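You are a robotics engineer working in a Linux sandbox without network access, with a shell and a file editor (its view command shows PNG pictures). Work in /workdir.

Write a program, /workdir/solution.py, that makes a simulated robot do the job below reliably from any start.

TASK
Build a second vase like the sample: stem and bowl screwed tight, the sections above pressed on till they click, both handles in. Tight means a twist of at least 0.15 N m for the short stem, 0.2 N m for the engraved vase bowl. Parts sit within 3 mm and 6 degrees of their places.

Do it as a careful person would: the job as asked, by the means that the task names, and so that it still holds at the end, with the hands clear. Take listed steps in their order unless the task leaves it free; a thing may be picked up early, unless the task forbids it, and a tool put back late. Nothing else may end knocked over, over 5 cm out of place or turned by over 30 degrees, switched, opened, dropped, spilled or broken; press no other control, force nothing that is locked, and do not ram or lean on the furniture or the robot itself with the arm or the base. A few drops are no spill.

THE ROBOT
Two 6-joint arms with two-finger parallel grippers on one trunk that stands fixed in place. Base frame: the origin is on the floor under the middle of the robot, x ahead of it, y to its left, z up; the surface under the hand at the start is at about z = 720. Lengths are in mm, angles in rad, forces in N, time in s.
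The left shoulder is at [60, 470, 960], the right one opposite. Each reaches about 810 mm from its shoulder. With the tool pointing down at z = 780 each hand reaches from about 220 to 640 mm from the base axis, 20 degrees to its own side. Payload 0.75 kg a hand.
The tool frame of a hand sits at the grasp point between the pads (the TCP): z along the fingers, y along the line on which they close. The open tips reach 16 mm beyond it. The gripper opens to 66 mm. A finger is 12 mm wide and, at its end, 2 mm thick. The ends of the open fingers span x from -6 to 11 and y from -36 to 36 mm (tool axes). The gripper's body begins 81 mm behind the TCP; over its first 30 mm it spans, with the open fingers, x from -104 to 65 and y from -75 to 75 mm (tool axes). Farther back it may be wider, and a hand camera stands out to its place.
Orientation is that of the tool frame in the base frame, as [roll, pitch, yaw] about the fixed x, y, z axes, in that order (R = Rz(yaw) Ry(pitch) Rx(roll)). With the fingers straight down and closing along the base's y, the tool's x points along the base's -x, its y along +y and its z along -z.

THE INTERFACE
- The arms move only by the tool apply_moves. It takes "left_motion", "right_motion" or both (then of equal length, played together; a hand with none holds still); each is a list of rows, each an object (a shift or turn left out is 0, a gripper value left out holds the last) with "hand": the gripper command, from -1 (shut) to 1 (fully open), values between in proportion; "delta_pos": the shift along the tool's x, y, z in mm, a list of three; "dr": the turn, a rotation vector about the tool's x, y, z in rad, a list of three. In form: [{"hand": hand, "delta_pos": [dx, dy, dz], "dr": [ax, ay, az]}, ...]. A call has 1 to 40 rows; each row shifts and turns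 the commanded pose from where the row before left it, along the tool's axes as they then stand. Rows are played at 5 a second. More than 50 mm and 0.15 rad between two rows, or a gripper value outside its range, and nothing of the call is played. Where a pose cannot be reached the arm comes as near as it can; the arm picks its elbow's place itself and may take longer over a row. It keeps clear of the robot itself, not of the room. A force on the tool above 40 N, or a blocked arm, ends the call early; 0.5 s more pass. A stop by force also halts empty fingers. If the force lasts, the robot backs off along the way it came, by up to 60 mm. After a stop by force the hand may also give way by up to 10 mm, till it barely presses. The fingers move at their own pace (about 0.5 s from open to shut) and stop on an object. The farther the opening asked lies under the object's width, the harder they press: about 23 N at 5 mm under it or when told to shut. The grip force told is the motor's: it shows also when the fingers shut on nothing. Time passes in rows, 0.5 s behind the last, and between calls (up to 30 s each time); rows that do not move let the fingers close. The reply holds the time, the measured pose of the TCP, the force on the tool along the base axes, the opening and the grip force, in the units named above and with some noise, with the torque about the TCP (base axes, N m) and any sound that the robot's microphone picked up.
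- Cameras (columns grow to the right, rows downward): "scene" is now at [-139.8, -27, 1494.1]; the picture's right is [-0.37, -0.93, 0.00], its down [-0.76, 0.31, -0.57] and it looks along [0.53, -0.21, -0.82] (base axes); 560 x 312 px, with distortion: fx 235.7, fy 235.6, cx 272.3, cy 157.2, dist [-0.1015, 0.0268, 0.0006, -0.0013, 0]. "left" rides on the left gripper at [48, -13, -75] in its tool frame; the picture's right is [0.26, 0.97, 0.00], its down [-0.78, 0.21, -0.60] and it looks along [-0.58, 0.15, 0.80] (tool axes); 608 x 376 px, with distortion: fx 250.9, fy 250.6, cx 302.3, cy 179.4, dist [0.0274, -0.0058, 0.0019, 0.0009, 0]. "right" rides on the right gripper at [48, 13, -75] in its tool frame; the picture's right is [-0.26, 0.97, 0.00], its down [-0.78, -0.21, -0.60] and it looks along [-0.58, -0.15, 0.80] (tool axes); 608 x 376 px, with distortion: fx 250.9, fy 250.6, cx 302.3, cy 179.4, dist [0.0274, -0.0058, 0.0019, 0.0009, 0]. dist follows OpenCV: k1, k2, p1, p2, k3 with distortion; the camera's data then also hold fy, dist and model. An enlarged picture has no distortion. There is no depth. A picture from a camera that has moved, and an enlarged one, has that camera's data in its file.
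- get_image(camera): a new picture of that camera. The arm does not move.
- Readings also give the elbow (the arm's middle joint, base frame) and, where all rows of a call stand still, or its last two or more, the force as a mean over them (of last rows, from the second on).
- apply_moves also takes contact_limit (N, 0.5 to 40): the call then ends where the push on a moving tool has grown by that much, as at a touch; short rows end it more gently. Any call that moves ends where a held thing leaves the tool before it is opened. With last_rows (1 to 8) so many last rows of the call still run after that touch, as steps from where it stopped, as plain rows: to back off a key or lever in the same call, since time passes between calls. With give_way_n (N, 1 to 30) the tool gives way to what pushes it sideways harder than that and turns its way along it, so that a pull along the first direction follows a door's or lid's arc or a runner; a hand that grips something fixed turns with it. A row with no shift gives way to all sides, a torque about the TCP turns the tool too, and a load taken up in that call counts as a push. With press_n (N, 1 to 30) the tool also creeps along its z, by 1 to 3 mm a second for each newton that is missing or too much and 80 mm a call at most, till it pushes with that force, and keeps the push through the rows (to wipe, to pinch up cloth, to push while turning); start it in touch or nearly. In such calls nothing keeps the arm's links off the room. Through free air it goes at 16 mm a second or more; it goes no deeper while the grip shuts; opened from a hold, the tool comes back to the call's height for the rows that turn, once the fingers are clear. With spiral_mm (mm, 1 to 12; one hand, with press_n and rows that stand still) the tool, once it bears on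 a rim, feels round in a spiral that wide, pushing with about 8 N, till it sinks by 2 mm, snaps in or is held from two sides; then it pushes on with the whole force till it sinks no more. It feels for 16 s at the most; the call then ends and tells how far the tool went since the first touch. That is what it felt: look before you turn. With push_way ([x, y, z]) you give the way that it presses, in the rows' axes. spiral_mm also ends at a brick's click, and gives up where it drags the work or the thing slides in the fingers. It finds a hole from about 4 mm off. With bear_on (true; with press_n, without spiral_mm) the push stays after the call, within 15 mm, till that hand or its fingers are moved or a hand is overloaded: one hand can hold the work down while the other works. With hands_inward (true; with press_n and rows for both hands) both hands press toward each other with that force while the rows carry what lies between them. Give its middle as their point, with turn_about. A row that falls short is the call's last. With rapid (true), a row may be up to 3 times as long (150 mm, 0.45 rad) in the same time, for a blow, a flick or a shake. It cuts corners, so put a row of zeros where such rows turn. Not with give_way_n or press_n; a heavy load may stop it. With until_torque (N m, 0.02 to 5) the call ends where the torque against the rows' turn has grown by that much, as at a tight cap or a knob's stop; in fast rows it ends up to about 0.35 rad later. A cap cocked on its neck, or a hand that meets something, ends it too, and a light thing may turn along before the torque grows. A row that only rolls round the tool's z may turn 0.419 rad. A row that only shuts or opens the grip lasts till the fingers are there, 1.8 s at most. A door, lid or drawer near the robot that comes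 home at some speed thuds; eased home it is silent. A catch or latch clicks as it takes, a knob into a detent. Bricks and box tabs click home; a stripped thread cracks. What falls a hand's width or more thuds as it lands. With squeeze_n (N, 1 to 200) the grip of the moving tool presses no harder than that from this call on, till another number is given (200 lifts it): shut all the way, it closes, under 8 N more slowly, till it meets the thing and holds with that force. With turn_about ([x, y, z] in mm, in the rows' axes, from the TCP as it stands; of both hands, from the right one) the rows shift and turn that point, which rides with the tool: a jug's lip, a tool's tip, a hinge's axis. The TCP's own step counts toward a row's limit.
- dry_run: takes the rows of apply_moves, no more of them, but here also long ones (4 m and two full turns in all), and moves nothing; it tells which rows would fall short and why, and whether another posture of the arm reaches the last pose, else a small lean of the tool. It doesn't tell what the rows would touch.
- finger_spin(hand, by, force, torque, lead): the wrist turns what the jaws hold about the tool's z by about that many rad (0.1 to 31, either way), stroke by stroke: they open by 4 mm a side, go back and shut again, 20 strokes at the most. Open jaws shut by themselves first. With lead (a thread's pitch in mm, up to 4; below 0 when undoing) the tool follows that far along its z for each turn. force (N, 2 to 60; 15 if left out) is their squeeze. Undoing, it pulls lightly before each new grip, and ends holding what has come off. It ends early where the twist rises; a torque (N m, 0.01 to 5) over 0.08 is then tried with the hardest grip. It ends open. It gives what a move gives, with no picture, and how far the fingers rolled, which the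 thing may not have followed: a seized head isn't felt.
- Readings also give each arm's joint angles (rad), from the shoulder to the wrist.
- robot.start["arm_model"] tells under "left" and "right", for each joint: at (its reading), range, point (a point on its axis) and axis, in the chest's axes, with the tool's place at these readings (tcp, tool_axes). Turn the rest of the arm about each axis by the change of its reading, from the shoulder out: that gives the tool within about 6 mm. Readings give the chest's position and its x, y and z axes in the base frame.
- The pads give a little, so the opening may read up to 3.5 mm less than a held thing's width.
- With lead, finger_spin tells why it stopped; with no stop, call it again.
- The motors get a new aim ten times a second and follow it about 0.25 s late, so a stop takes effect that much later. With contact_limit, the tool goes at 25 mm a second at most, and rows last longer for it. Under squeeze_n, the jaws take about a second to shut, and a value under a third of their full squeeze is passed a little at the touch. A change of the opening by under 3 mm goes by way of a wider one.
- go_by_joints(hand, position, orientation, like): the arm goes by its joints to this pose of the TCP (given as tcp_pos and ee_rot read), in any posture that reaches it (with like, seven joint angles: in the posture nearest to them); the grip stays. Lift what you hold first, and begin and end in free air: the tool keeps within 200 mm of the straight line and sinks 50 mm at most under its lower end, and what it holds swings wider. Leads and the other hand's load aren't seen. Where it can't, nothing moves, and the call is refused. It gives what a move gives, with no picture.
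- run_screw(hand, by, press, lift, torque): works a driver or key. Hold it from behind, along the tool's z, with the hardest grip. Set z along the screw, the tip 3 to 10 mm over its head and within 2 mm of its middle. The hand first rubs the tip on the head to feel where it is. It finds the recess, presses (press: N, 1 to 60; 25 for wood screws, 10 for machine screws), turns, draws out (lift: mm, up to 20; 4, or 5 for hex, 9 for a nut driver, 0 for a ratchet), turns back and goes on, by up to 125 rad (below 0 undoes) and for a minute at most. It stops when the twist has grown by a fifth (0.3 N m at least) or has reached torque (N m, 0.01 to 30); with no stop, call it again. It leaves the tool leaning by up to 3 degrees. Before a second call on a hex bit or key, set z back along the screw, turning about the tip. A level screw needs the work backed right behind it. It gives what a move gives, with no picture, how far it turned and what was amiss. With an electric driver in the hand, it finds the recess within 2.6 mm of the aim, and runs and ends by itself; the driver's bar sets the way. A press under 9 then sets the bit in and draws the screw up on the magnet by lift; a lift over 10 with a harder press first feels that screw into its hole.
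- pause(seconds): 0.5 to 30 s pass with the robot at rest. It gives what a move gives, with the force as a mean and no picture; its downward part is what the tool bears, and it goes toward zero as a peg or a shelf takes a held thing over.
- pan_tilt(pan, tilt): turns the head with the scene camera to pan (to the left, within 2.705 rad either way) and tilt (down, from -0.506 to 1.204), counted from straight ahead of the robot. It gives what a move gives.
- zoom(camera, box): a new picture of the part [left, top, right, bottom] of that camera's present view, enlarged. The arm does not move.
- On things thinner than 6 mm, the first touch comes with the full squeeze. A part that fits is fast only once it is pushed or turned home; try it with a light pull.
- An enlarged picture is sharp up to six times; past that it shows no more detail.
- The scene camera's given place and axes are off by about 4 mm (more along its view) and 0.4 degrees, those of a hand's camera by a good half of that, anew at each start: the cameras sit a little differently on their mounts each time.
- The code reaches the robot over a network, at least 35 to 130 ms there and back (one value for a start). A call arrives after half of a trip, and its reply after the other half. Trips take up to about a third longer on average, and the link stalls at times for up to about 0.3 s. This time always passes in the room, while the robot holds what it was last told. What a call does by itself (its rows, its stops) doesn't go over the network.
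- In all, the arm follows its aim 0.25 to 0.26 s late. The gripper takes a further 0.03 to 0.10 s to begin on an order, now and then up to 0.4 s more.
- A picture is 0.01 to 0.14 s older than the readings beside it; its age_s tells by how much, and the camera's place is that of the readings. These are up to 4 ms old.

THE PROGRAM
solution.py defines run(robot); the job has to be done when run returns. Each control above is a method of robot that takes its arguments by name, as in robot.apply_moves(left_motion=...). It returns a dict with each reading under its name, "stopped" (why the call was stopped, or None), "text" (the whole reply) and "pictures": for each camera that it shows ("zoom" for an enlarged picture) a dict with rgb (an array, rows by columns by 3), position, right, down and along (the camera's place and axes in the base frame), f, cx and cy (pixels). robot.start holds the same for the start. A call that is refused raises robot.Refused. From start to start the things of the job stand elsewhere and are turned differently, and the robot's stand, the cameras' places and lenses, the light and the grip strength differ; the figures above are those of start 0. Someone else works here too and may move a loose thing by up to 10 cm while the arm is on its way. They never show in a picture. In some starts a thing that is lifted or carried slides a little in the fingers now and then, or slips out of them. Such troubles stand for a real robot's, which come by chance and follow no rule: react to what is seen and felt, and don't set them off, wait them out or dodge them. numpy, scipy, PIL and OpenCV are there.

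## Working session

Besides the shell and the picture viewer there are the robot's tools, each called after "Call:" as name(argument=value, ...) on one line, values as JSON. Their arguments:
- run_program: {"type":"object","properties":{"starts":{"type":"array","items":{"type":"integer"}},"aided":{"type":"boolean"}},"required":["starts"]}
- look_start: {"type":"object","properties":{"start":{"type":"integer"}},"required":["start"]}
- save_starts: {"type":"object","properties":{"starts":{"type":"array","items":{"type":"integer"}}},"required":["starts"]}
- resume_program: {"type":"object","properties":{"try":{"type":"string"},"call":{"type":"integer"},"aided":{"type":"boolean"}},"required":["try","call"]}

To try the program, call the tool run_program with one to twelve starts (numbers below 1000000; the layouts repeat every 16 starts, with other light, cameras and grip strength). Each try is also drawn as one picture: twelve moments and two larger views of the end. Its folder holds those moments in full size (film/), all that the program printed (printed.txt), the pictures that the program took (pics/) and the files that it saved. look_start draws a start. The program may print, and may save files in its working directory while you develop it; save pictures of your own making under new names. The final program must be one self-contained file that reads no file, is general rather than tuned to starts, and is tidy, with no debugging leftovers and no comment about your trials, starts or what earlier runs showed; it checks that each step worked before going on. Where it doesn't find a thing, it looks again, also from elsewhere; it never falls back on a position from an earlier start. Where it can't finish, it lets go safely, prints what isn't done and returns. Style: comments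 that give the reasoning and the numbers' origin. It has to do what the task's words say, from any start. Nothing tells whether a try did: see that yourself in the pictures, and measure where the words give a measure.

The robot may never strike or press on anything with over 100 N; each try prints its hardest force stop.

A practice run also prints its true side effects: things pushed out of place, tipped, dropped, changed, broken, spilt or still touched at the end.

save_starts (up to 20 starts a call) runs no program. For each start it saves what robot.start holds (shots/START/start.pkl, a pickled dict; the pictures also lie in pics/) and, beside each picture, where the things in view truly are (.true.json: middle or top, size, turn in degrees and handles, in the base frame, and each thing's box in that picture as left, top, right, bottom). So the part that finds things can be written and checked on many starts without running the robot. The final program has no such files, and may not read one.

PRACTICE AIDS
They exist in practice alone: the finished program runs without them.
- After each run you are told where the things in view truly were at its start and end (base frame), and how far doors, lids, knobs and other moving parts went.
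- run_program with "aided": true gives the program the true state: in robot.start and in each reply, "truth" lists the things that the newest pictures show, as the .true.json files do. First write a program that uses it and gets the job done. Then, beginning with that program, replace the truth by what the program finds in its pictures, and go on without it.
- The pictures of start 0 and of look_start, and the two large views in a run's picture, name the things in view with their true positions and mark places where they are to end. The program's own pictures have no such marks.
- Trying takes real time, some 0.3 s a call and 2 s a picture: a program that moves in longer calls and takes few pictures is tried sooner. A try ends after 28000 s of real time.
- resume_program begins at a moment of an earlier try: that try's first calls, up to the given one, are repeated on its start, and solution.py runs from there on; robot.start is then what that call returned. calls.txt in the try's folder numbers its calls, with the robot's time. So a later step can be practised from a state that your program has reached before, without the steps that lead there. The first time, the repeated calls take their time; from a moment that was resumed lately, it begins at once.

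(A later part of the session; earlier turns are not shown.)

```bash
cd /workdir; cat src/a_geom.py src/b_shapes.py src/c_parts.py
```

```text
import collections
import contextlib
import itertools
import math

import cv2
import numpy as np
from scipy.interpolate import CubicSpline
from scipy.linalg import block_diag
from scipy.spatial import ConvexHull
from scipy.spatial.transform import Rotation

TABLE = 720.0
UP = np.array([0.0, 0.0, 1.0])
DOWN = np.diag([-1.0, 1.0, -1.0])       # tool axes with the fingers straight down


# ---------------------------------------------------------------- geometry

def vec(*values):
    return np.array(values, float)


def norm(v):
    return float(np.linalg.norm(v))


def unit(v):
    return v / np.maximum(np.linalg.norm(v, axis=-1, keepdims=True), 1e-9)


def rot(v):
    return cv2.Rodrigues(np.array(v, float))[0]


def rotvec(R):
    return Rotation.from_matrix(R).as_rotvec()


def wrap(angle, period=2 * math.pi):
    return (angle + period / 2) % period - period / 2


def frame(p=(0, 0, 0), R=np.eye(3)):
    T = np.eye(4)
    T[:3, :3], T[:3, 3] = R, p
    return T


def inverse(T):
    return frame(-T[:3, :3].T @ T[:3, 3], T[:3, :3].T)


def apply(T, P):
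    return np.asarray(P, float) @ T[:3, :3].T + T[:3, 3]


def shifted(T, by):
    return frame(by) @ T


def twist(x, centre):
    """The motion that shifts `centre` by x[:3] and turns about it by x[3:]."""
    R = rot(x[3:])
    return frame(centre + x[:3] - R @ centre, R)


def difference(A, B):
    """Shift and turn (base axes) that take pose B to pose A."""
    return np.concatenate([A[..., :3, 3] - B[..., :3, 3], rotvec(A[..., :3, :3] @ np.swapaxes(B[..., :3, :3], -1, -2))], -1)


def swing(a, b):
    """The shortest turn from direction a to direction b, as a rotation vector."""
    axis = np.cross(unit(a), unit(b))
    return unit(axis) * math.atan2(norm(axis), unit(a) @ unit(b))


def upright(T, about):
    """The pose T, turned about a point so that its z is vertical."""
    return twist(np.r_[0, 0, 0, swing(T[:3, 2], UP)], about) @ T


def heading(v):
    return np.arctan2(v[..., 1], v[..., 0])


def facing(P, towards, lean=0.0, turn=0.0):
    """A tool pose whose fingers lean from straight down toward a heading; its camera is behind them."""
    return frame(P, rot(UP * towards) @ rot([0, -lean, 0]) @ DOWN @ rot([0, 0, turn]))


# ---------------------------------------------------------------- shapes
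# A solid gives its contour as seen from a point (points, tangents, outward
# normals, and whether each lies on the outline or on an inner crease) and
# tells which points lie inside it.

def merged(pieces):
    return tuple(np.concatenate(column) for column in zip(*pieces))


class Lathe:
    """A turned solid. The profile (radius, height) runs out along the bottom, up and in again."""
    CELL = 0.2

    def __init__(self, profile, faint=None):
        self.profile = np.array(profile, float)
        self.faint = faint      # above this height the profile is only a rough bound
        self.run = np.roll(self.profile, -1, axis=0) - self.profile
        self.normal = unit(self.run[:, ::-1] * [1, -1])
        self.sharp = np.sum(self.normal * np.roll(self.normal, 1, axis=0), axis=1) < 0.8
        low, high = self.profile[:, 1].min(), self.profile[:, 1].max()
        radius = self.profile[:, 0].max()
        self.centre, self.bound = vec(0, 0, (low + high) / 2), math.hypot(radius, (high - low) / 2)
        self.low = low
        self.mask = np.zeros((int((high - low) / self.CELL) + 1, int(radius / self.CELL) + 1), np.uint8)
        cv2.fillPoly(self.mask, [np.int32(((self.profile - [0, low]) / self.CELL - 0.5) * 16)], 1, shift=4)

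    def inside(self, P):
        row = np.floor((P[..., 2] - self.low) / self.CELL).astype(int)
        col = (np.hypot(P[..., 0], P[..., 1]) / self.CELL).astype(int)
        ok = (row >= 0) & (row < self.mask.shape[0]) & (col < self.mask.shape[1])
        return ok & (self.mask[np.where(ok, row, 0), np.where(ok, col, 0)] > 0)

    def contour(self, eye, spacing):
        (r, z), (nr, nz) = self.profile.T, self.normal.T
        far, towards = max(math.hypot(eye[0], eye[1]), 1e-6), heading(eye)
        offset = nz * (eye[2] - z) - nr * r
        # Each profile corner is a circle: it shows where just one of its two
        # faces is turned to the eye, or where both are and it is a sharp crease.
        counts = np.maximum((2 * math.pi * r / spacing).astype(int), 1)
        i = np.repeat(np.arange(len(r)), counts)
        phi = 2 * math.pi * ((np.arange(len(i)) - np.repeat(np.cumsum(counts) - counts, counts) + 0.5) / counts[i])
        front, front_before = (nr[j] * far * np.cos(phi) + offset[j] > 0 for j in (i, i - 1))
        keep = ((front != front_before) | (front & self.sharp[i])) & (r[i] > 1)
        i, phi, outline = i[keep], phi[keep] + towards, (front != front_before)[keep]
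        out = np.c_[np.cos(phi), np.sin(phi), np.zeros(len(phi))]
        mean = unit(self.normal[i] + self.normal[i - 1])
        circles = (out * r[i, None] + UP * z[i, None], np.cross(UP, out), out * mean[:, :1] + UP * mean[:, 1:], outline)
        # Each profile segment is a cone with two straight outline edges.
        length = np.linalg.norm(self.run, axis=1)
        s = np.arange(spacing / 2, length.sum(), spacing)
        i = np.searchsorted(np.cumsum(length), s)
        at = self.profile[i] + self.run[i] * (1 - (np.cumsum(length)[i] - s) / length[i])[:, None]
        keep = (np.abs(offset[i]) < np.abs(nr[i]) * far) & (at[:, 0] > 1)
        i, at = np.tile(i[keep], 2), np.tile(at[keep], (2, 1))
        phi = towards + np.arccos(-offset[i] / (nr[i] * far)) * np.repeat([1, -1], len(i) // 2)
        out = np.c_[np.cos(phi), np.sin(phi), np.zeros(len(phi))]
        lines = (out * at[:, :1] + UP * at[:, 1:], unit(out * self.run[i, :1] + UP * self.run[i, 1:]),
                 out * nr[i, None] + UP * nz[i, None], np.ones(len(i), bool))
        points = merged([circles, lines])
        return points if self.faint is None else tuple(a[points[0][:, 2] < self.faint] for a in points)


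class Hull:
    """The convex solid round some corners."""

    def __init__(self, corners, drawn=True, above=-1e3):
        self.corners, self.above = np.array(corners, float), above      # only edges above that z are drawn
        hull = ConvexHull(self.corners)
        self.planes = np.unique(hull.equations.round(5), axis=0)
        self.edges = [(*self.corners[np.delete(hull.simplices[a], k)], hull.equations[a, :3], hull.equations[b, :3])
                      for a in range(len(hull.simplices)) for k, b in enumerate(hull.neighbors[a])
                      if drawn and a < b and hull.equations[a, :3] @ hull.equations[b, :3] < 0.99]
        self.centre = (self.corners.min(0) + self.corners.max(0)) / 2
        self.bound = np.linalg.norm(self.corners - self.centre, axis=1).max()

    def inside(self, P):
        return (P @ self.planes[:, :3].T + self.planes[:, 3] < 0).all(-1)

    def contour(self, eye, spacing):
        pieces = [(np.zeros((0, 3)),) * 3 + (np.zeros(0, bool),)]
        for a, b, n, m in self.edges:
            facing = int(n @ (eye - a) > 0) + int(m @ (eye - a) > 0)
            if facing:
                count = max(int(norm(b - a) / spacing), 1)
                ones = np.ones((count, 1))
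                pieces.append((a + (b - a) * ((np.arange(count) + 0.5) / count)[:, None], ones * unit(b - a),
                               ones * unit(n + m), np.full(count, facing == 1)))
        points = merged(pieces)
        return tuple(a[points[0][:, 2] > self.above] for a in points)


def box(x, y, z, drawn=True):
    return Hull([(a, b, c) for a in x for b in y for c in z], drawn)


class Tube:
    """A round bar bent through some points of the x-z plane."""

    def __init__(self, points, radius, step=1.0):
        points = np.reshape(points, (-1, 2))
        run = np.r_[0, np.cumsum(np.linalg.norm(np.diff(points, axis=0), axis=1))]
        path = CubicSpline(run, points, bc_type='natural')(np.arange(0, run[-1], step))
        self.path, self.radius, self.step = np.insert(path, 1, 0, axis=1), radius, step
        self.along = unit(np.gradient(self.path, axis=0))
        self.centre = (self.path.min(0) + self.path.max(0)) / 2
        self.bound = np.linalg.norm(self.path - self.centre, axis=1).max() + radius

    def inside(self, P):
        result = np.abs(P[..., 1]) < self.radius
        result[result] = np.linalg.norm(P[result][:, None] - self.path[2:-2], axis=-1).min(1, initial=99) < self.radius
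        return result

    def contour(self, eye, spacing):
        every = max(int(round(spacing / self.step)), 1)
        path, along = self.path[1:-1:every], self.along[1:-1:every]
        side = np.cross(along, unit(eye - path))
        keep = np.linalg.norm(side, axis=1) > 0.4
        path, along, side = path[keep], along[keep], unit(side[keep])
        return merged([(path + sign * self.radius * side, along, sign * side, np.ones(len(path), bool))
                       for sign in (1, -1)])


class Wire:
    """A closed level line through points that lie close together: an outer rim, or a crease on a top face."""

    def __init__(self, points, along, rim):
        self.points, self.along, self.rim = points, unit(along), rim
        self.step = norm(points[1] - points[0])
        self.centre, self.bound = points.mean(0), 0.0

    def contour(self, eye, spacing):
        every = max(int(round(spacing / self.step)), 1)
        along = self.along[::every]
        out = unit(np.cross(along, UP)) if self.rim else np.broadcast_to(UP, along.shape)
        return self.points[::every], along, out, np.full(len(along), self.rim)


def square(x, half, z):
    corners = vec(x, 0, z) + half * vec((1, 1, 0), (-1, 1, 0), (-1, -1, 0), (1, -1, 0), (1, 1, 0))
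    points = np.concatenate([np.linspace(a, b, 25)[2:-2] for a, b in zip(corners, corners[1:])])
    return Wire(points, np.repeat(np.diff(corners, axis=0), 21, axis=0), False)


class Shape:
    """Solids of one colour. Its frame has z up from the middle of its bottom face.

    pillars: upright cylinders (x, y, radius, top) that cover it, for keeping clear.
    seat: the height of the face on which the next section comes to rest.
    fold: how many turns about its axis look alike (0: all).
    """

    def __init__(self, colour, solids, pillars=(), seat=0.0, fold=1):
        self.colour, self.solids, self.seat, self.fold = colour, solids, seat, fold
        self.pillars = np.reshape(np.array(pillars, float), (-1, 4))
        self.radius = (np.hypot(*self.pillars[:, :2].T) + self.pillars[:, 2]).max(initial=0)
        self.height = self.pillars[:, 3].max(initial=0)
        self.middle = np.mean([solid.centre for solid in solids], axis=0)
        self.bound = max(norm(solid.centre - self.middle) + solid.bound for solid in solids)
        counts = (self.pillars[:, 3] / self.pillars[:, 2] / 2).astype(int) + 1      # of balls (centre, radius) to a pillar
        self.balls = np.array([(x, y, top * (k + 0.5) / count, math.hypot(radius, top / count / 2))
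                               for (x, y, radius, top), count in zip(self.pillars, counts) for k in range(count)])


class Body:
    """A shape at a pose. Bodies with the same mover are fitted as one rigid piece; undrawn ones only hide others."""

    def __init__(self, shape, pose, mover=None, drawn=True):
        self.shape, self.pose, self.mover, self.drawn = shape, pose, mover, drawn


class Thing:
    """Shapes that move as one: a list of (shape, its pose in the thing's frame), and the thing's pose."""

    def __init__(self, pieces, pose):
        self.pieces, self.pose = list(pieces), pose

    @property
    def shape(self):
        return self.pieces[0][0]

    @property
    def place(self):
        return self.pose[:3, 3]

    @property
    def middle(self):
        return apply(self.pose @ self.pieces[0][1], [0, 0, self.shape.height / 2])

    def stand(self, level):
        """Notes that it has been let go of, and stands upright at that level."""
        self.pose = frame([*self.place[:2], level], upright(self.pose, self.place)[:3, :3])

    def bodies(self, mover=None, drawn=True):
        return [Body(shape, self.pose @ place, mover, drawn) for shape, place in self.pieces]

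    def posts(self):
        """Upright cylinders (x, y, radius, z of the top) that cover it."""
        return [(*apply(body.pose, [x, y, 0])[:2], radius, body.pose[2, 3] + top)
                for body in self.bodies() for x, y, radius, top in body.shape.pillars]


# ---------------------------------------------------------------- the kit
# Profiles (radius, height in mm) were fitted to enlarged pictures of each part, to about 0.15 mm.
# The seat heights add up to the sample's 288 mm.

def turned(colour, seat, *profile, more=(), pillars=(), fold=0, faint=None):
    profile = np.reshape(profile, (-1, 2))
    return Shape(colour, [Lathe(profile, faint), *more], [(0, 0, *profile.max(0)), *pillars], seat, fold)


def fluted_rim():
    angle = np.linspace(0, 2 * math.pi, 240, endpoint=False)
    radius = 26.6 + 2.2 * np.cos(8 * angle)
    points = np.c_[radius * np.cos(angle), radius * np.sin(angle), np.full(240, 44.4)]
    return Wire(points, np.roll(points, -1, axis=0) - np.roll(points, 1, axis=0), True)


LUG = vec(31, 0, 28)        # the mouth of a handle's socket on the shoulder
LUGS = [solid for x in (LUG[0], -LUG[0]) for solid in (box((x - 7, x + 7), (-6.6, 6.6), (12, 28)), square(x, 3.45, 28))]

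SHAPES = {
    'foot': turned('brass', 22.0, 0, 0, 32.9, 0, 33.1, 4, 26.7, 8.4, 20.3, 13, 16.6, 16.2, 14.3, 18.6, 13, 22.05,
                   3.67, 22.05, 3.67, 42.3, 3.1, 43.1, 0, 43.1),
    'bead': turned('black', 10.0, 4.44, 0, 15.3, 0, 17.7, 1.55, 18.5, 5, 17.7, 8.45, 15.3, 10, 4.44, 10),
    'stem': turned('brass', 30.0, 4.9, 0, 11.9, 0, 11.9, 3, 9.4, 6, 10.15, 7.35, 13.55, 11.15, 14.3, 14.9, 13.5, 18.9,
                   10.15, 22.6, 9.4, 24, 11.9, 26.9, 11.9, 29.95, 4.74, 29.95, 4.74, 38.6, 3.9, 39.9, 0, 39.9, 0, 12, 4, 12),
    'bowl': turned('brass', 50.0, 5.3, 0, 12.95, 0, 12.85, 6.1, 14.1, 9.85, 17.3, 15.4, 21.4, 21.3, 25.1, 28.7, 27.85, 37.1,
                   28.9, 42.3, 28.9, 50.1, 26.45, 50.1, 26.45, 55, 25.3, 56.1, 24.6, 56.1, 24.45, 50.7, 25, 45, 22.5, 29,
                   14.3, 20, 13, 14, 0, 14, 0, 10, 5, 10),
    'band': turned('copper', 16.0, 27.25, 0, 29.25, 0, 29.95, 1.6, 29.8, 3.8, 29.8, 12.3, 29.95, 14.2, 29.3, 16.05,
                   25.55, 16.05, 25.55, 21, 24.35, 22.05, 23.7, 22.05, 23.7, 15.1, 27.25, 12),
    'shoulder': turned('brass', 43.0, 26.5, 0, 29.15, 0, 29.15, 9, 28.6, 13.35, 25.45, 22.1, 20.7, 30.2, 15.75, 37.4, 14.05, 41.6,
                       13.6, 43.2, 10.55, 43.2, 10.55, 49, 9.6, 50.2, 8.75, 50.2, 8.7, 42.4, 12.8, 35.8, 23, 22, 26.5, 8,
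                       more=LUGS, pillars=[(x, 0, 9.6, 28) for x in (LUG[0], -LUG[0])], fold=2),
    'collar': turned('copper', 14.0, 11.3, 0, 13.9, 0, 15.6, 2.1, 15.95, 3.5, 16, 10.3, 15.35, 11.7, 13.05, 14.05,
                     9.5, 14.05, 9.5, 20, 8.55, 21.05, 7.7, 21.05, 7.7, 13.2, 11.3, 11.9),
    'neck': turned('black', 36.0, 10.3, 0, 12.9, 0, 12.35, 11.7, 11.45, 18, 10.9, 25.9, 10.9, 35.9, 8.2, 35.9, 8.2, 41.5,
                   7.1, 42.85, 6.35, 42.85, 6.35, 34.8, 7.7, 31.6, 10.3, 7),
    'knop': turned('brass', 22.0, 8.95, 0, 11.35, 0, 13.95, 3.35, 15.6, 8.9, 15.75, 12.2, 14.95, 16.1, 13.45, 19.5, 10.55, 22,
                   7.1, 22, 7.1, 27.6, 6.15, 28.9, 5.3, 28.9, 5.3, 21, 11, 16, 8.95, 7),
    'mouth': turned('brass', 45.0, 7.4, 0, 10.25, 0, 10.25, 11.1, 11.35, 19.1, 13.3, 26.9, 15.7, 32.55, 19.5, 38.5, 23, 44,
                    22, 44, 14.5, 33, 8.5, 18.2, 7.3, 7.1, more=[fluted_rim()], pillars=[(0, 0, 28.8, 45)], fold=8, faint=34),
}
ORDER = list(SHAPES)
SEATS = dict(zip(ORDER, np.cumsum([0] + [shape.seat for shape in SHAPES.values()])))    # each section's bottom on the vase

# A handle's frame is at the bottom of its square peg, with x toward its bow.
PEG = 12.0
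HANDLE = Shape('brass', [Tube([0, 18.8, 2, 26, 9.1, 33.5, 16.5, 41.3, 18.4, 50.9, 18.8, 63.1, 12.5, 72.9, 5.2, 77.8, -3.4, 75.9,
                               -6.1, 69.2, -3.7, 63.9, 1.4, 62.1], 3.95),
                         box((-5.05, 5.05), (-5.05, 5.05), (PEG, 18.7)), box((-3, 3), (-3, 3), (0, PEG))],
               [(-2, 0, 9, 82), (7, 0, 9, 82), (15, 0, 9, 78)])
SOCKETS = [frame(R=rot(UP * turn)) @ frame(LUG - UP * PEG) for turn in (0, math.pi)]     # in the shoulder's frame
BLOCK = Shape('wood', [box((-50, 50), (-25, 25), (0, 24))], [(x, y, 18, 24) for x in (-37, -12, 12, 37) for y in (-12, 12)],
              fold=2)
# Of the sample's sign only the sloping label is modelled.
SIGN = Shape('white', [Hull([(x, y, z + dz) for x, z in ((-15, 4), (12, 24)) for y in (-35, 35) for dz in (0, 0.3)])],
             [(0, y, 23, 27) for y in (-24, 0, 24)])
# The robot's own base plate, as far as it hides and overhangs the table (from dry runs and pictures).
PLATE_EDGE, PLATE_TOP = 186.0, 835.0
PLATE = Shape('black', [box((-200, PLATE_EDGE), (-600, 600), (600, PLATE_TOP), drawn=False)])

# What is to be found on the table, as lists of pieces.
KIT = {'sample': [(SHAPES[name], frame(UP * SEATS[name])) for name in ORDER]
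       + [(HANDLE, frame(UP * SEATS['shoulder']) @ socket) for socket in SOCKETS],
       'block': [(BLOCK, np.eye(4))] + [(HANDLE, frame([x, 0, 24 - PEG], rot(-UP * math.pi / 2))) for x in (-28, 28)],
       'sign': [(SIGN, np.eye(4))],
       **{name: [(shape, np.eye(4))] for name, shape in SHAPES.items()}}


def fingers(gap):
    """Both fingers in the tool frame, as fitted to pictures: a wedge at the tip, and a rough bound behind it."""
    tip = [(x, y, 16) for x in (-1.2, 8.7) for y in (-0.1, 1.5)]
    middle = [(x, y, -30) for x in (-18.2, 17.7) for y in (4.65, 22.2)]
    root = [(x, y, z) for x, z in ((-22, -62), (30, -55), (28, -40)) for y in (6, 28)]
    solids = []
    for side in (1, -1):
        place = lambda corners: (np.array(corners) + [0, gap / 2, 0]) * [1, side, 1]
        solids += [Hull(place(tip + middle), above=-22), Hull(place(middle + root), drawn=False)]
    return Shape('black', solids)
```

```bash
cd /workdir; cat src/d_vision.py
```

```text
# ---------------------------------------------------------------- pictures

def likeness(rgb, colour, grey):
    """How much white-balanced colours look like a material, from 0 to 1. `grey` is the table's brightness."""
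    r, g, b = rgb[..., 0], rgb[..., 1], rgb[..., 2]
    light = (r + g + b) / 3
    yellow, red = (g - b) / (light + 12), (r - g) / (light + 12)
    if colour == 'brass':
        return np.clip((yellow - 0.06) / 0.14, 0, 1) * np.clip((0.42 - red) / 0.2, 0, 1)
    if colour == 'copper':
        return np.clip((red - 0.15) / 0.2, 0, 1)
    if colour == 'wood':
        return np.clip((red - 0.06) / 0.1, 0, 1) * np.clip((0.6 - red) / 0.15, 0, 1)
    level = (light / grey - 1.05) / 0.2 if colour == 'white' else (0.62 - light / grey) / 0.3
    return np.clip(level, 0, 1) * np.clip((0.25 - np.maximum(yellow, red)) / 0.12, 0, 1)


class View:
    """A picture and its camera. The pose has x to the right, y down and z along the view."""

    def __init__(self, picture, pose=None, table=(128, 128, 128)):
        axes = np.transpose([picture['right'], picture['down'], picture['along']])
        self.pose = frame(picture['position'], Rotation.from_matrix(axes).as_matrix()) if pose is None else pose
        self.focal = vec(picture['f'], picture.get('fy', picture['f']))
        self.middle = vec(picture['cx'], picture['cy'])
        self.dist = picture.get('dist')
        self.grey = float(np.mean(table))       # the grey table, as this camera shows it, sets the white balance
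        self.rgb = np.float32(picture['rgb']) * np.float32(self.grey / np.array(table))
        self.size = vec(*self.rgb.shape[1::-1])
        self.fingers = []                       # of the camera's own hand, as bodies in the camera's frame
        self.cache = {}

    @property
    def screens(self):
        """The parts of the robot that hide things in this picture."""
        return [Body(PLATE, np.eye(4))] + [Body(body.shape, self.pose @ body.pose) for body in self.fingers]

    @property
    def eye(self):
        return self.pose[:3, 3]

    def depth(self, P):
        return (np.asarray(P) - self.eye) @ self.pose[:3, 2]

    def project(self, P):
        local = (np.asarray(P) - self.eye) @ self.pose[:3, :3]
        xy = local[..., :2] / np.maximum(local[..., 2:], 1.0)
        if self.dist is not None:
            k1, k2, p1, p2, k3 = self.dist
            x, y = xy[..., 0], xy[..., 1]
            r2 = np.minimum(x * x + y * y, 2.5)
            gain = 1 + r2 * (k1 + r2 * (k2 + r2 * k3))
            xy = np.stack([x * gain + 2 * p1 * x * y + p2 * (r2 + 2 * x * x),
                           y * gain + p1 * (r2 + 2 * y * y) + 2 * p2 * x * y], -1)
        return xy * self.focal + self.middle

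    def ground(self, uv, z):
        """The point at height z that a pixel shows."""
        xy = (uv - self.middle) / self.focal
        if self.dist is not None:
            xy = cv2.undistortPoints(xy.reshape(1, 1, 2), np.eye(3), np.array(self.dist, float)).ravel()
        ray = self.pose[:3, :3] @ vec(*xy, 1)
        return self.eye + ray * (z - self.eye[2]) / min(ray[2], -0.05)

    def shows(self, P, border=0.0):
        uv = self.project(P)
        return (self.depth(P) > 15) & (uv > border).all(-1) & (uv < self.size - 1 - border).all(-1)

    def scale(self, P):
        """Pixels per millimetre at P."""
        return self.focal[0] / max(float(self.depth(P)), 20.0)

    def blurred(self, sigma):
        sigma = round(1.25 ** round(math.log(sigma, 1.25)), 2)
        if sigma not in self.cache:
            self.cache[sigma] = cv2.GaussianBlur(self.rgb, (0, 0), sigma)
        return self.cache[sigma]

    def like(self, colour, shrink=1):
        if (colour, shrink) not in self.cache:
            small = cv2.resize(self.rgb, None, fx=1 / shrink, fy=1 / shrink, interpolation=cv2.INTER_AREA)
            self.cache[colour, shrink] = cv2.GaussianBlur(likeness(small, colour, self.grey), (0, 0), 0.8)
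        return self.cache[colour, shrink]


def sample(image, uv):
    uv = np.float32(uv)
    return cv2.remap(image, uv[..., 0], uv[..., 1], cv2.INTER_LINEAR, borderMode=cv2.BORDER_REPLICATE)


def spread(shift, turn):
    """The covariance of independent shifts (mm) and turns (rad)."""
    return np.diag(np.maximum(np.r_[np.broadcast_to(shift, 3), np.broadcast_to(turn, 3)], 1e-5) ** 2.0)


class Mover:
    """Six unknowns of a fit: a shift of `centre` and a turn about it, with their spreads beforehand."""

    def __init__(self, centre, shift, turn):
        self.centre, self.cov = np.array(centre, float), spread(shift, turn)
        self.weight, self.x, self.motion = np.linalg.inv(self.cov), np.zeros(6), np.eye(4)

    def advance(self, step):
        self.x = np.r_[self.x[:3] + step[:3], rotvec(rot(step[3:]) @ rot(self.x[3:]))]
        self.motion = twist(self.x, self.centre)


def moved(pose, mover):
    return pose if mover is None else mover.motion @ pose


def hidden(P, eye, bodies):
    """Which of the points P some body hides from the eye."""
    result = np.zeros(len(P), bool)
    if len(P) == 0 or len(bodies) == 0:
        return result
    poses = np.array([moved(body.pose, body.mover) for body in bodies])
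    centres = np.einsum('nij,nj->ni', poses[:, :3, :3], [body.shape.middle for body in bodies]) + poses[:, :3, 3] - eye
    rays = unit(P - eye)
    reach = np.array([body.shape.bound for body in bodies])
    crossed = (np.sum(centres ** 2, axis=1) - (rays @ centres.T) ** 2 < reach ** 2).any(0)
    for k in np.flatnonzero(crossed):
        back = inverse(poses[k])
        start, end = apply(back, P), apply(back, eye)
        ray, length = unit(end - start), np.linalg.norm(end - start, axis=1)
        for solid in bodies[k].shape.solids:
            along = np.sum((solid.centre - start) * ray, axis=1)
            half = solid.bound ** 2 - np.sum((solid.centre - start) ** 2, axis=1) + along ** 2
            near, far = np.maximum(along - np.sqrt(np.abs(half)), 0.3), np.minimum(along + np.sqrt(np.abs(half)), length)
            i = np.flatnonzero((half > 0) & (far > near) & ~result)
            if len(i):
                t = near[i, None] + (far - near)[i, None] * np.linspace(0, 1, 40) ** 1.3
                result[i] = solid.inside(start[i, None] + ray[i, None] * t[..., None]).any(1)
    return result


class Outline:
    """The visible contour points of a body in a view, with their normals in the picture."""

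    def __init__(self, view, body, scene, pixels=6.0, screened=True):
        pose, scene = moved(body.pose, body.mover), scene + view.screens * screened
        self.scale = view.scale(pose[:3, 3])
        self.spacing = max(pixels / self.scale, 1.0)
        eye = apply(inverse(pose), view.eye)
        P, along, out, rim = merged([s.contour(eye, self.spacing) for s in body.shape.solids])
        P, along, out = apply(pose, P), along @ pose[:3, :3].T, out @ pose[:3, :3].T
        keep = view.shows(P, 3) & (np.linalg.norm(np.cross(along, unit(view.eye - P)), axis=1) > 0.2)
        keep[keep] = ~hidden(P[keep] + 0.45 * out[keep], view.eye, scene)
        self.P, along, out, self.rim = P[keep], along[keep], out[keep], rim[keep]
        self.uv = view.project(self.P)
        self.tangent = unit(view.project(self.P + 0.1 * along) - self.uv)
        normal = self.tangent[:, ::-1] * [1, -1]
        flip = np.sum(normal * (view.project(self.P + 0.1 * out) - self.uv), axis=1) < 0
        self.normal = np.where(flip[:, None], -normal, normal)
        # Where the outline runs across something of the same colour, the colour tells nothing.
        free = np.flatnonzero(self.rim)
        beyond = self.P[free] + out[free] + 150 * unit(self.P[free] + out[free] - view.eye)
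        self.rim[free] = ~hidden(beyond, view.eye, [b for b in scene if b.shape.colour == body.shape.colour])
        self.colour = body.shape.colour

    def edges(self, view, reach):
        """For each point the offsets (pixels along the normal) and weights of the best edges within reach."""
        step = max(reach / 14, 0.5)
        wide = max(step, 0.8)
        lag = int(round(wide / step))
        offsets = np.arange(-17 - lag, 18 + lag) * step
        line = self.uv[:, None] + self.normal[:, None] * offsets[:, None]
        rgb = np.mean([sample(view.blurred(0.7 * wide), line + self.tangent[:, None] * t) for t in (-2, 0, 2)], axis=0)
        change = rgb[:, 2 * lag:] - rgb[:, :-2 * lag]
        light = change.mean(-1)
        strength = np.sqrt(light ** 2 + 2 * np.sum((change - light[..., None]) ** 2, -1))
        offsets, rgb = offsets[lag:-lag], rgb[:, lag:-lag]
        a, b, c = strength[:, 2:-4], strength[:, 3:-3], strength[:, 4:-2]
        place = offsets[3:-3] + step * np.clip(0.5 * (a - c) / np.minimum(a - 2 * b + c, -1e-6), -0.5, 0.5)
        contrast = (b / (rgb[:, 3:-3].mean(-1) + 25)) ** 2
        weight = np.where((b >= a) & (b > c), contrast / (contrast + 0.08 ** 2), 0)
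        like = likeness(rgb, self.colour, view.grey)
        inner, outer = like[:, :-6], like[:, 6:]
        weight *= np.where(self.rim[:, None], 0.15 + 0.25 * inner + 0.6 * np.clip(inner - outer, 0, 1), 0.4)
        best = np.argsort(-weight, axis=1)[:, :5]
        return np.take_along_axis(place, best, 1), np.take_along_axis(weight, best, 1)

    def slopes(self, view, mover):
        """How far each point moves along its normal, in pixels, per unknown of the mover."""
        gradient = np.stack([np.sum((view.project(self.P + d) - self.uv) * self.normal, 1) for d in 0.1 * np.eye(3)], 1) / 0.1
        return np.c_[gradient, np.cross(self.P - mover.centre - mover.x[:3], gradient)]


def fit(views, bodies, reaches):
    """Moves the movers of bodies and cameras till the bodies' contours lie on the pictures' edges.

    views: (view, mover or None). reaches: how far (mm) edges are sought in each round.
    Returns for each body its number of contour points, and how many of them found an edge.
    """
    movers = list(dict.fromkeys(m for m in [b.mover for b in bodies] + [m for _, m in views] if m is not None))
    slot = {m: slice(6 * i, 6 * i + 6) for i, m in enumerate(movers)}
    prior = block_diag(*[m.weight for m in movers])
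    poses, counts = [view.pose for view, _ in views], np.zeros((len(bodies), 2))
    for reach in reaches:
        terms = []
        for view, camera in views:
            for k, body in enumerate(bodies):
                outline = Outline(view, body, bodies) if body.drawn else None
                if outline is None or len(outline.P) == 0:
                    continue
                pixels = max(reach * outline.scale, 2.5)
                J = np.zeros((len(outline.P), len(prior)))
                for mover, sign in ((body.mover, 1), (camera, -1)):
                    if mover is not None:
                        J[:, slot[mover]] += sign * outline.slopes(view, mover)
                ones = np.ones(len(J))
                # The shapes are good to about 0.12 mm; points closer than 3 mm err together.
                terms.append((J, *outline.edges(view, pixels), ones * pixels,
                              ones * math.hypot(0.35, 0.12 * outline.scale), ones * min(outline.spacing / 3, 1), ones * k))
        if not terms:
            return 0 * counts
        J, place, weight, pixels, noise, share, owner = merged(terms)
        before, step = np.concatenate([m.x for m in movers]), np.zeros(len(prior))
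        for narrowing in (0.6, 0.45, 0.35, 0.25, 0.2, 0.15, 0.15):
            sigma = np.maximum(pixels * narrowing, 1.3 * noise)
            pull = weight * np.exp(-0.5 * ((place - (J @ step)[:, None]) / sigma[:, None]) ** 2)
            total = pull.sum(1)
            trust = share * total / (total + 0.1) / np.maximum(0.5 * sigma, noise) ** 2
            aim = (pull * place).sum(1) / np.maximum(total, 1e-9)
            normal = J.T @ (J * trust[:, None]) + prior
            step = np.linalg.solve(normal, J.T @ (trust * aim) - prior @ before)
        cov = np.linalg.inv(normal)
        for m in movers:
            m.advance(step[slot[m]])
            m.cov = cov[slot[m], slot[m]]
        for (view, camera), pose in zip(views, poses):
            view.pose = moved(pose, camera)
        found = (weight * (np.abs(place - (J @ step)[:, None]) < 2 * noise[:, None] + 0.3)).max(1) > 0.12
        counts = np.c_[np.bincount(owner.astype(int), minlength=len(bodies)), np.bincount(owner.astype(int), found, len(bodies))]
    return counts


def share(counts):
    """The part of some bodies' contour points that found an edge; 0 if hardly any are in view."""
    points, found = np.reshape(counts, (-1, 2)).sum(0)
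    return found / max(points, 25)


def best_shift(view, bodies, scene, reach):
    """The shift in the picture, up to `reach` pixels, that best puts the bodies' colours inside their outlines.

    Returns the shift and a score, which is near 1 where the colour ends all along the outline.
    """
    shrink = int(reach / 20) + 1
    steps = np.arange(-int(reach / shrink), int(reach / shrink) + 1)
    shifts = np.stack(np.meshgrid(steps, steps), -1).reshape(-1, 2)
    score, count = np.zeros(len(shifts)), 0
    for body in bodies:
        outline = Outline(view, body, scene, 3 * shrink)
        uv, normal = (outline.uv[outline.rim] + 0.5) / shrink - 0.5, outline.normal[outline.rim]
        if len(uv):
            inner, outer = (sample(view.like(outline.colour, shrink), shifts[:, None] + uv + side * normal) for side in (-1.6, 1.6))
            score += np.sum(np.maximum(inner - outer, -0.2) + 0.15 * inner, axis=1)
            count += len(uv)
    score = score / max(count, 12) - 0.05 * np.sum(shifts ** 2, axis=1) * (shrink / max(reach, 1)) ** 2
    return shifts[score.argmax()] * shrink, score.max()


def drift(view, bodies, scene, P, reach):
    """How far (mm, up to `reach`, across the view) some bodies near P show from where they are thought to be."""
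    shift, score = best_shift(view, bodies, scene, reach * view.scale(P))
    return view.pose[:3, :2] @ shift / view.scale(P) * (score > 0.2)


# ---------------------------------------------------------------- finding things on the table

def slide_onto(view, thing, others, reach):
    """Slides a thing over the table, by up to `reach` mm, to where the view shows its colours. Returns the score."""
    bodies, P = thing.bodies(), thing.middle
    shift, score = best_shift(view, bodies, bodies + others, reach * view.scale(P))
    thing.pose = shifted(thing.pose, view.ground(view.project(P) + shift, P[2]) - P)
    return score


def exposure(view, thing, others):
    """The length of a thing's contour that a view shows, and what part that is of the length with nothing in the way."""
    bodies = thing.bodies()
    P = np.concatenate([Outline(view, body, bodies, max(4 * view.scale(thing.middle), 1), False).P for body in bodies])
    count = np.sum(~hidden(P, view.eye, others + view.screens))
    return 4 * count, count / max(len(P), 1)


def best_view(views, thing, others):
    return max(views, key=lambda view: view.scale(thing.middle) * exposure(view, thing, others)[0] ** 3)


def pin_down(view, thing, others):
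    """Fits a thing that stands on the table to a view. Returns how well it matches there, from 0 to about 1."""
    mover = Mover(thing.middle, (4, 4, 1), (0.004, 0.004, 0.15))
    counts = fit([(view, None)], thing.bodies(mover) + others, (4, 2.5, 1.5, 1))
    thing.pose = mover.motion @ thing.pose
    bodies = thing.bodies()
    return share(counts) * best_shift(view, bodies, bodies + others, 0)[1] * min(exposure(view, thing, others)[1] / 0.7, 1)


def enough(thing):
    """Right parts match by 0.5 to 0.9 and wrong ones by less; in a stack fewer edges show."""
    return 0.48 if len(thing.pieces) == 1 else 0.3


def spots(view, colour):
    """The pixels round which a view shows most of a colour."""
    mass = cv2.GaussianBlur(view.like(colour, 2), (0, 0), 3)
    peaks = (mass == cv2.dilate(mass, np.ones((13, 13)))) & (mass > 0.25)
    return cv2.connectedComponentsWithStats(np.uint8(peaks))[3][1:] * 2 + 0.5


def turns(fold, radius):
    """Turns about the vertical that move a point at that radius by 16 mm at most: a fit finds the rest."""
    count = int(2 * math.pi / fold * radius / 16) + 1 if fold else 1
    return [rot(UP * 2 * math.pi / max(fold, 1) * k / count) for k in range(count)]


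def candidates(views, pieces, others, allowed):
    """Places where the views may show a thing, as (match, thing), each fitted in the view that shows it best."""
    trunk, handles = ([piece for piece in pieces if (piece[0] is HANDLE) == which] for which in (False, True))
    # One piece's colour leads the search: copper if there is any, since little else has it.
    shape, place = next((piece for piece in trunk if piece[0].colour == 'copper'), trunk[0])
    seen = [(view, view.ground(uv, TABLE + place[2, 3] + shape.height / 2), norm(uv / view.size - 0.5))
            for view in views for uv in spots(view, shape.colour)]
    rough, tried, chosen = [], [], []
    for view, P, _ in sorted(seen, key=lambda spot: spot[2]):
        if allowed(P) and all(norm(P - Q) > 0.5 * shape.radius for Q in tried) \
                and not hidden(P[None] + UP * shape.height / 2, view.eye, others + view.screens)[0]:
            tried.append(P)
            for R in turns(shape.fold, shape.radius):
                thing = Thing(trunk, frame([*P[:2], TABLE], R))
                rough.append((slide_onto(view, thing, others, shape.radius + 8), thing))
    for score, thing in sorted(rough, key=lambda pair: -pair[0]):
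        if score > 0.25 and len(chosen) < 4 and all(norm(thing.place - other.place) > 8 for other in chosen):
            chosen.append(Thing(pieces, thing.pose))
    for thing in chosen:
        view = best_view(views, thing, others)
        if handles:     # they settle the turn that the rest leaves open
            options = [Thing(handles, thing.pose @ frame(R=R)) for R in (turns(1, 4) if shape.fold else turns(2, 70))]
            thing.pose = max(options, key=lambda o: best_shift(view, o.bodies(), others, 6 * view.scale(o.middle))[1]).pose
        yield pin_down(view, thing, others), thing


def overlap(a, b):
    """Whether two things would stand in each other."""
    first, second = (np.array(thing.posts()) for thing in (a, b))
    apart = np.linalg.norm(first[:, None, :2] - second[:, :2], axis=-1)
    return (apart < 0.7 * (first[:, None, 2] + second[:, 2])).any()


def search(views, wanted, known, allowed):
    """Finds the wanted things (name: pieces) in the views, beside the known ones. The best matches are given out first."""
    found = {}
    # The big things come first, so that their brass is not taken for loose parts.
    for names in [[name] for name in wanted if len(wanted[name]) > 1] + [[name for name in wanted if len(wanted[name]) == 1]]:
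        others = [body for thing in [*known, *found.values()] for body in thing.bodies(drawn=False)]
        matches = [(*match, name) for name in names for match in candidates(views, wanted[name], others, allowed)]
        for match, thing, name in sorted(matches, key=lambda entry: -entry[0]):
            if match > enough(thing) and name not in found \
                    and not any(overlap(thing, other) for other in [*known, *found.values()]):
                found[name] = thing
    return found
```

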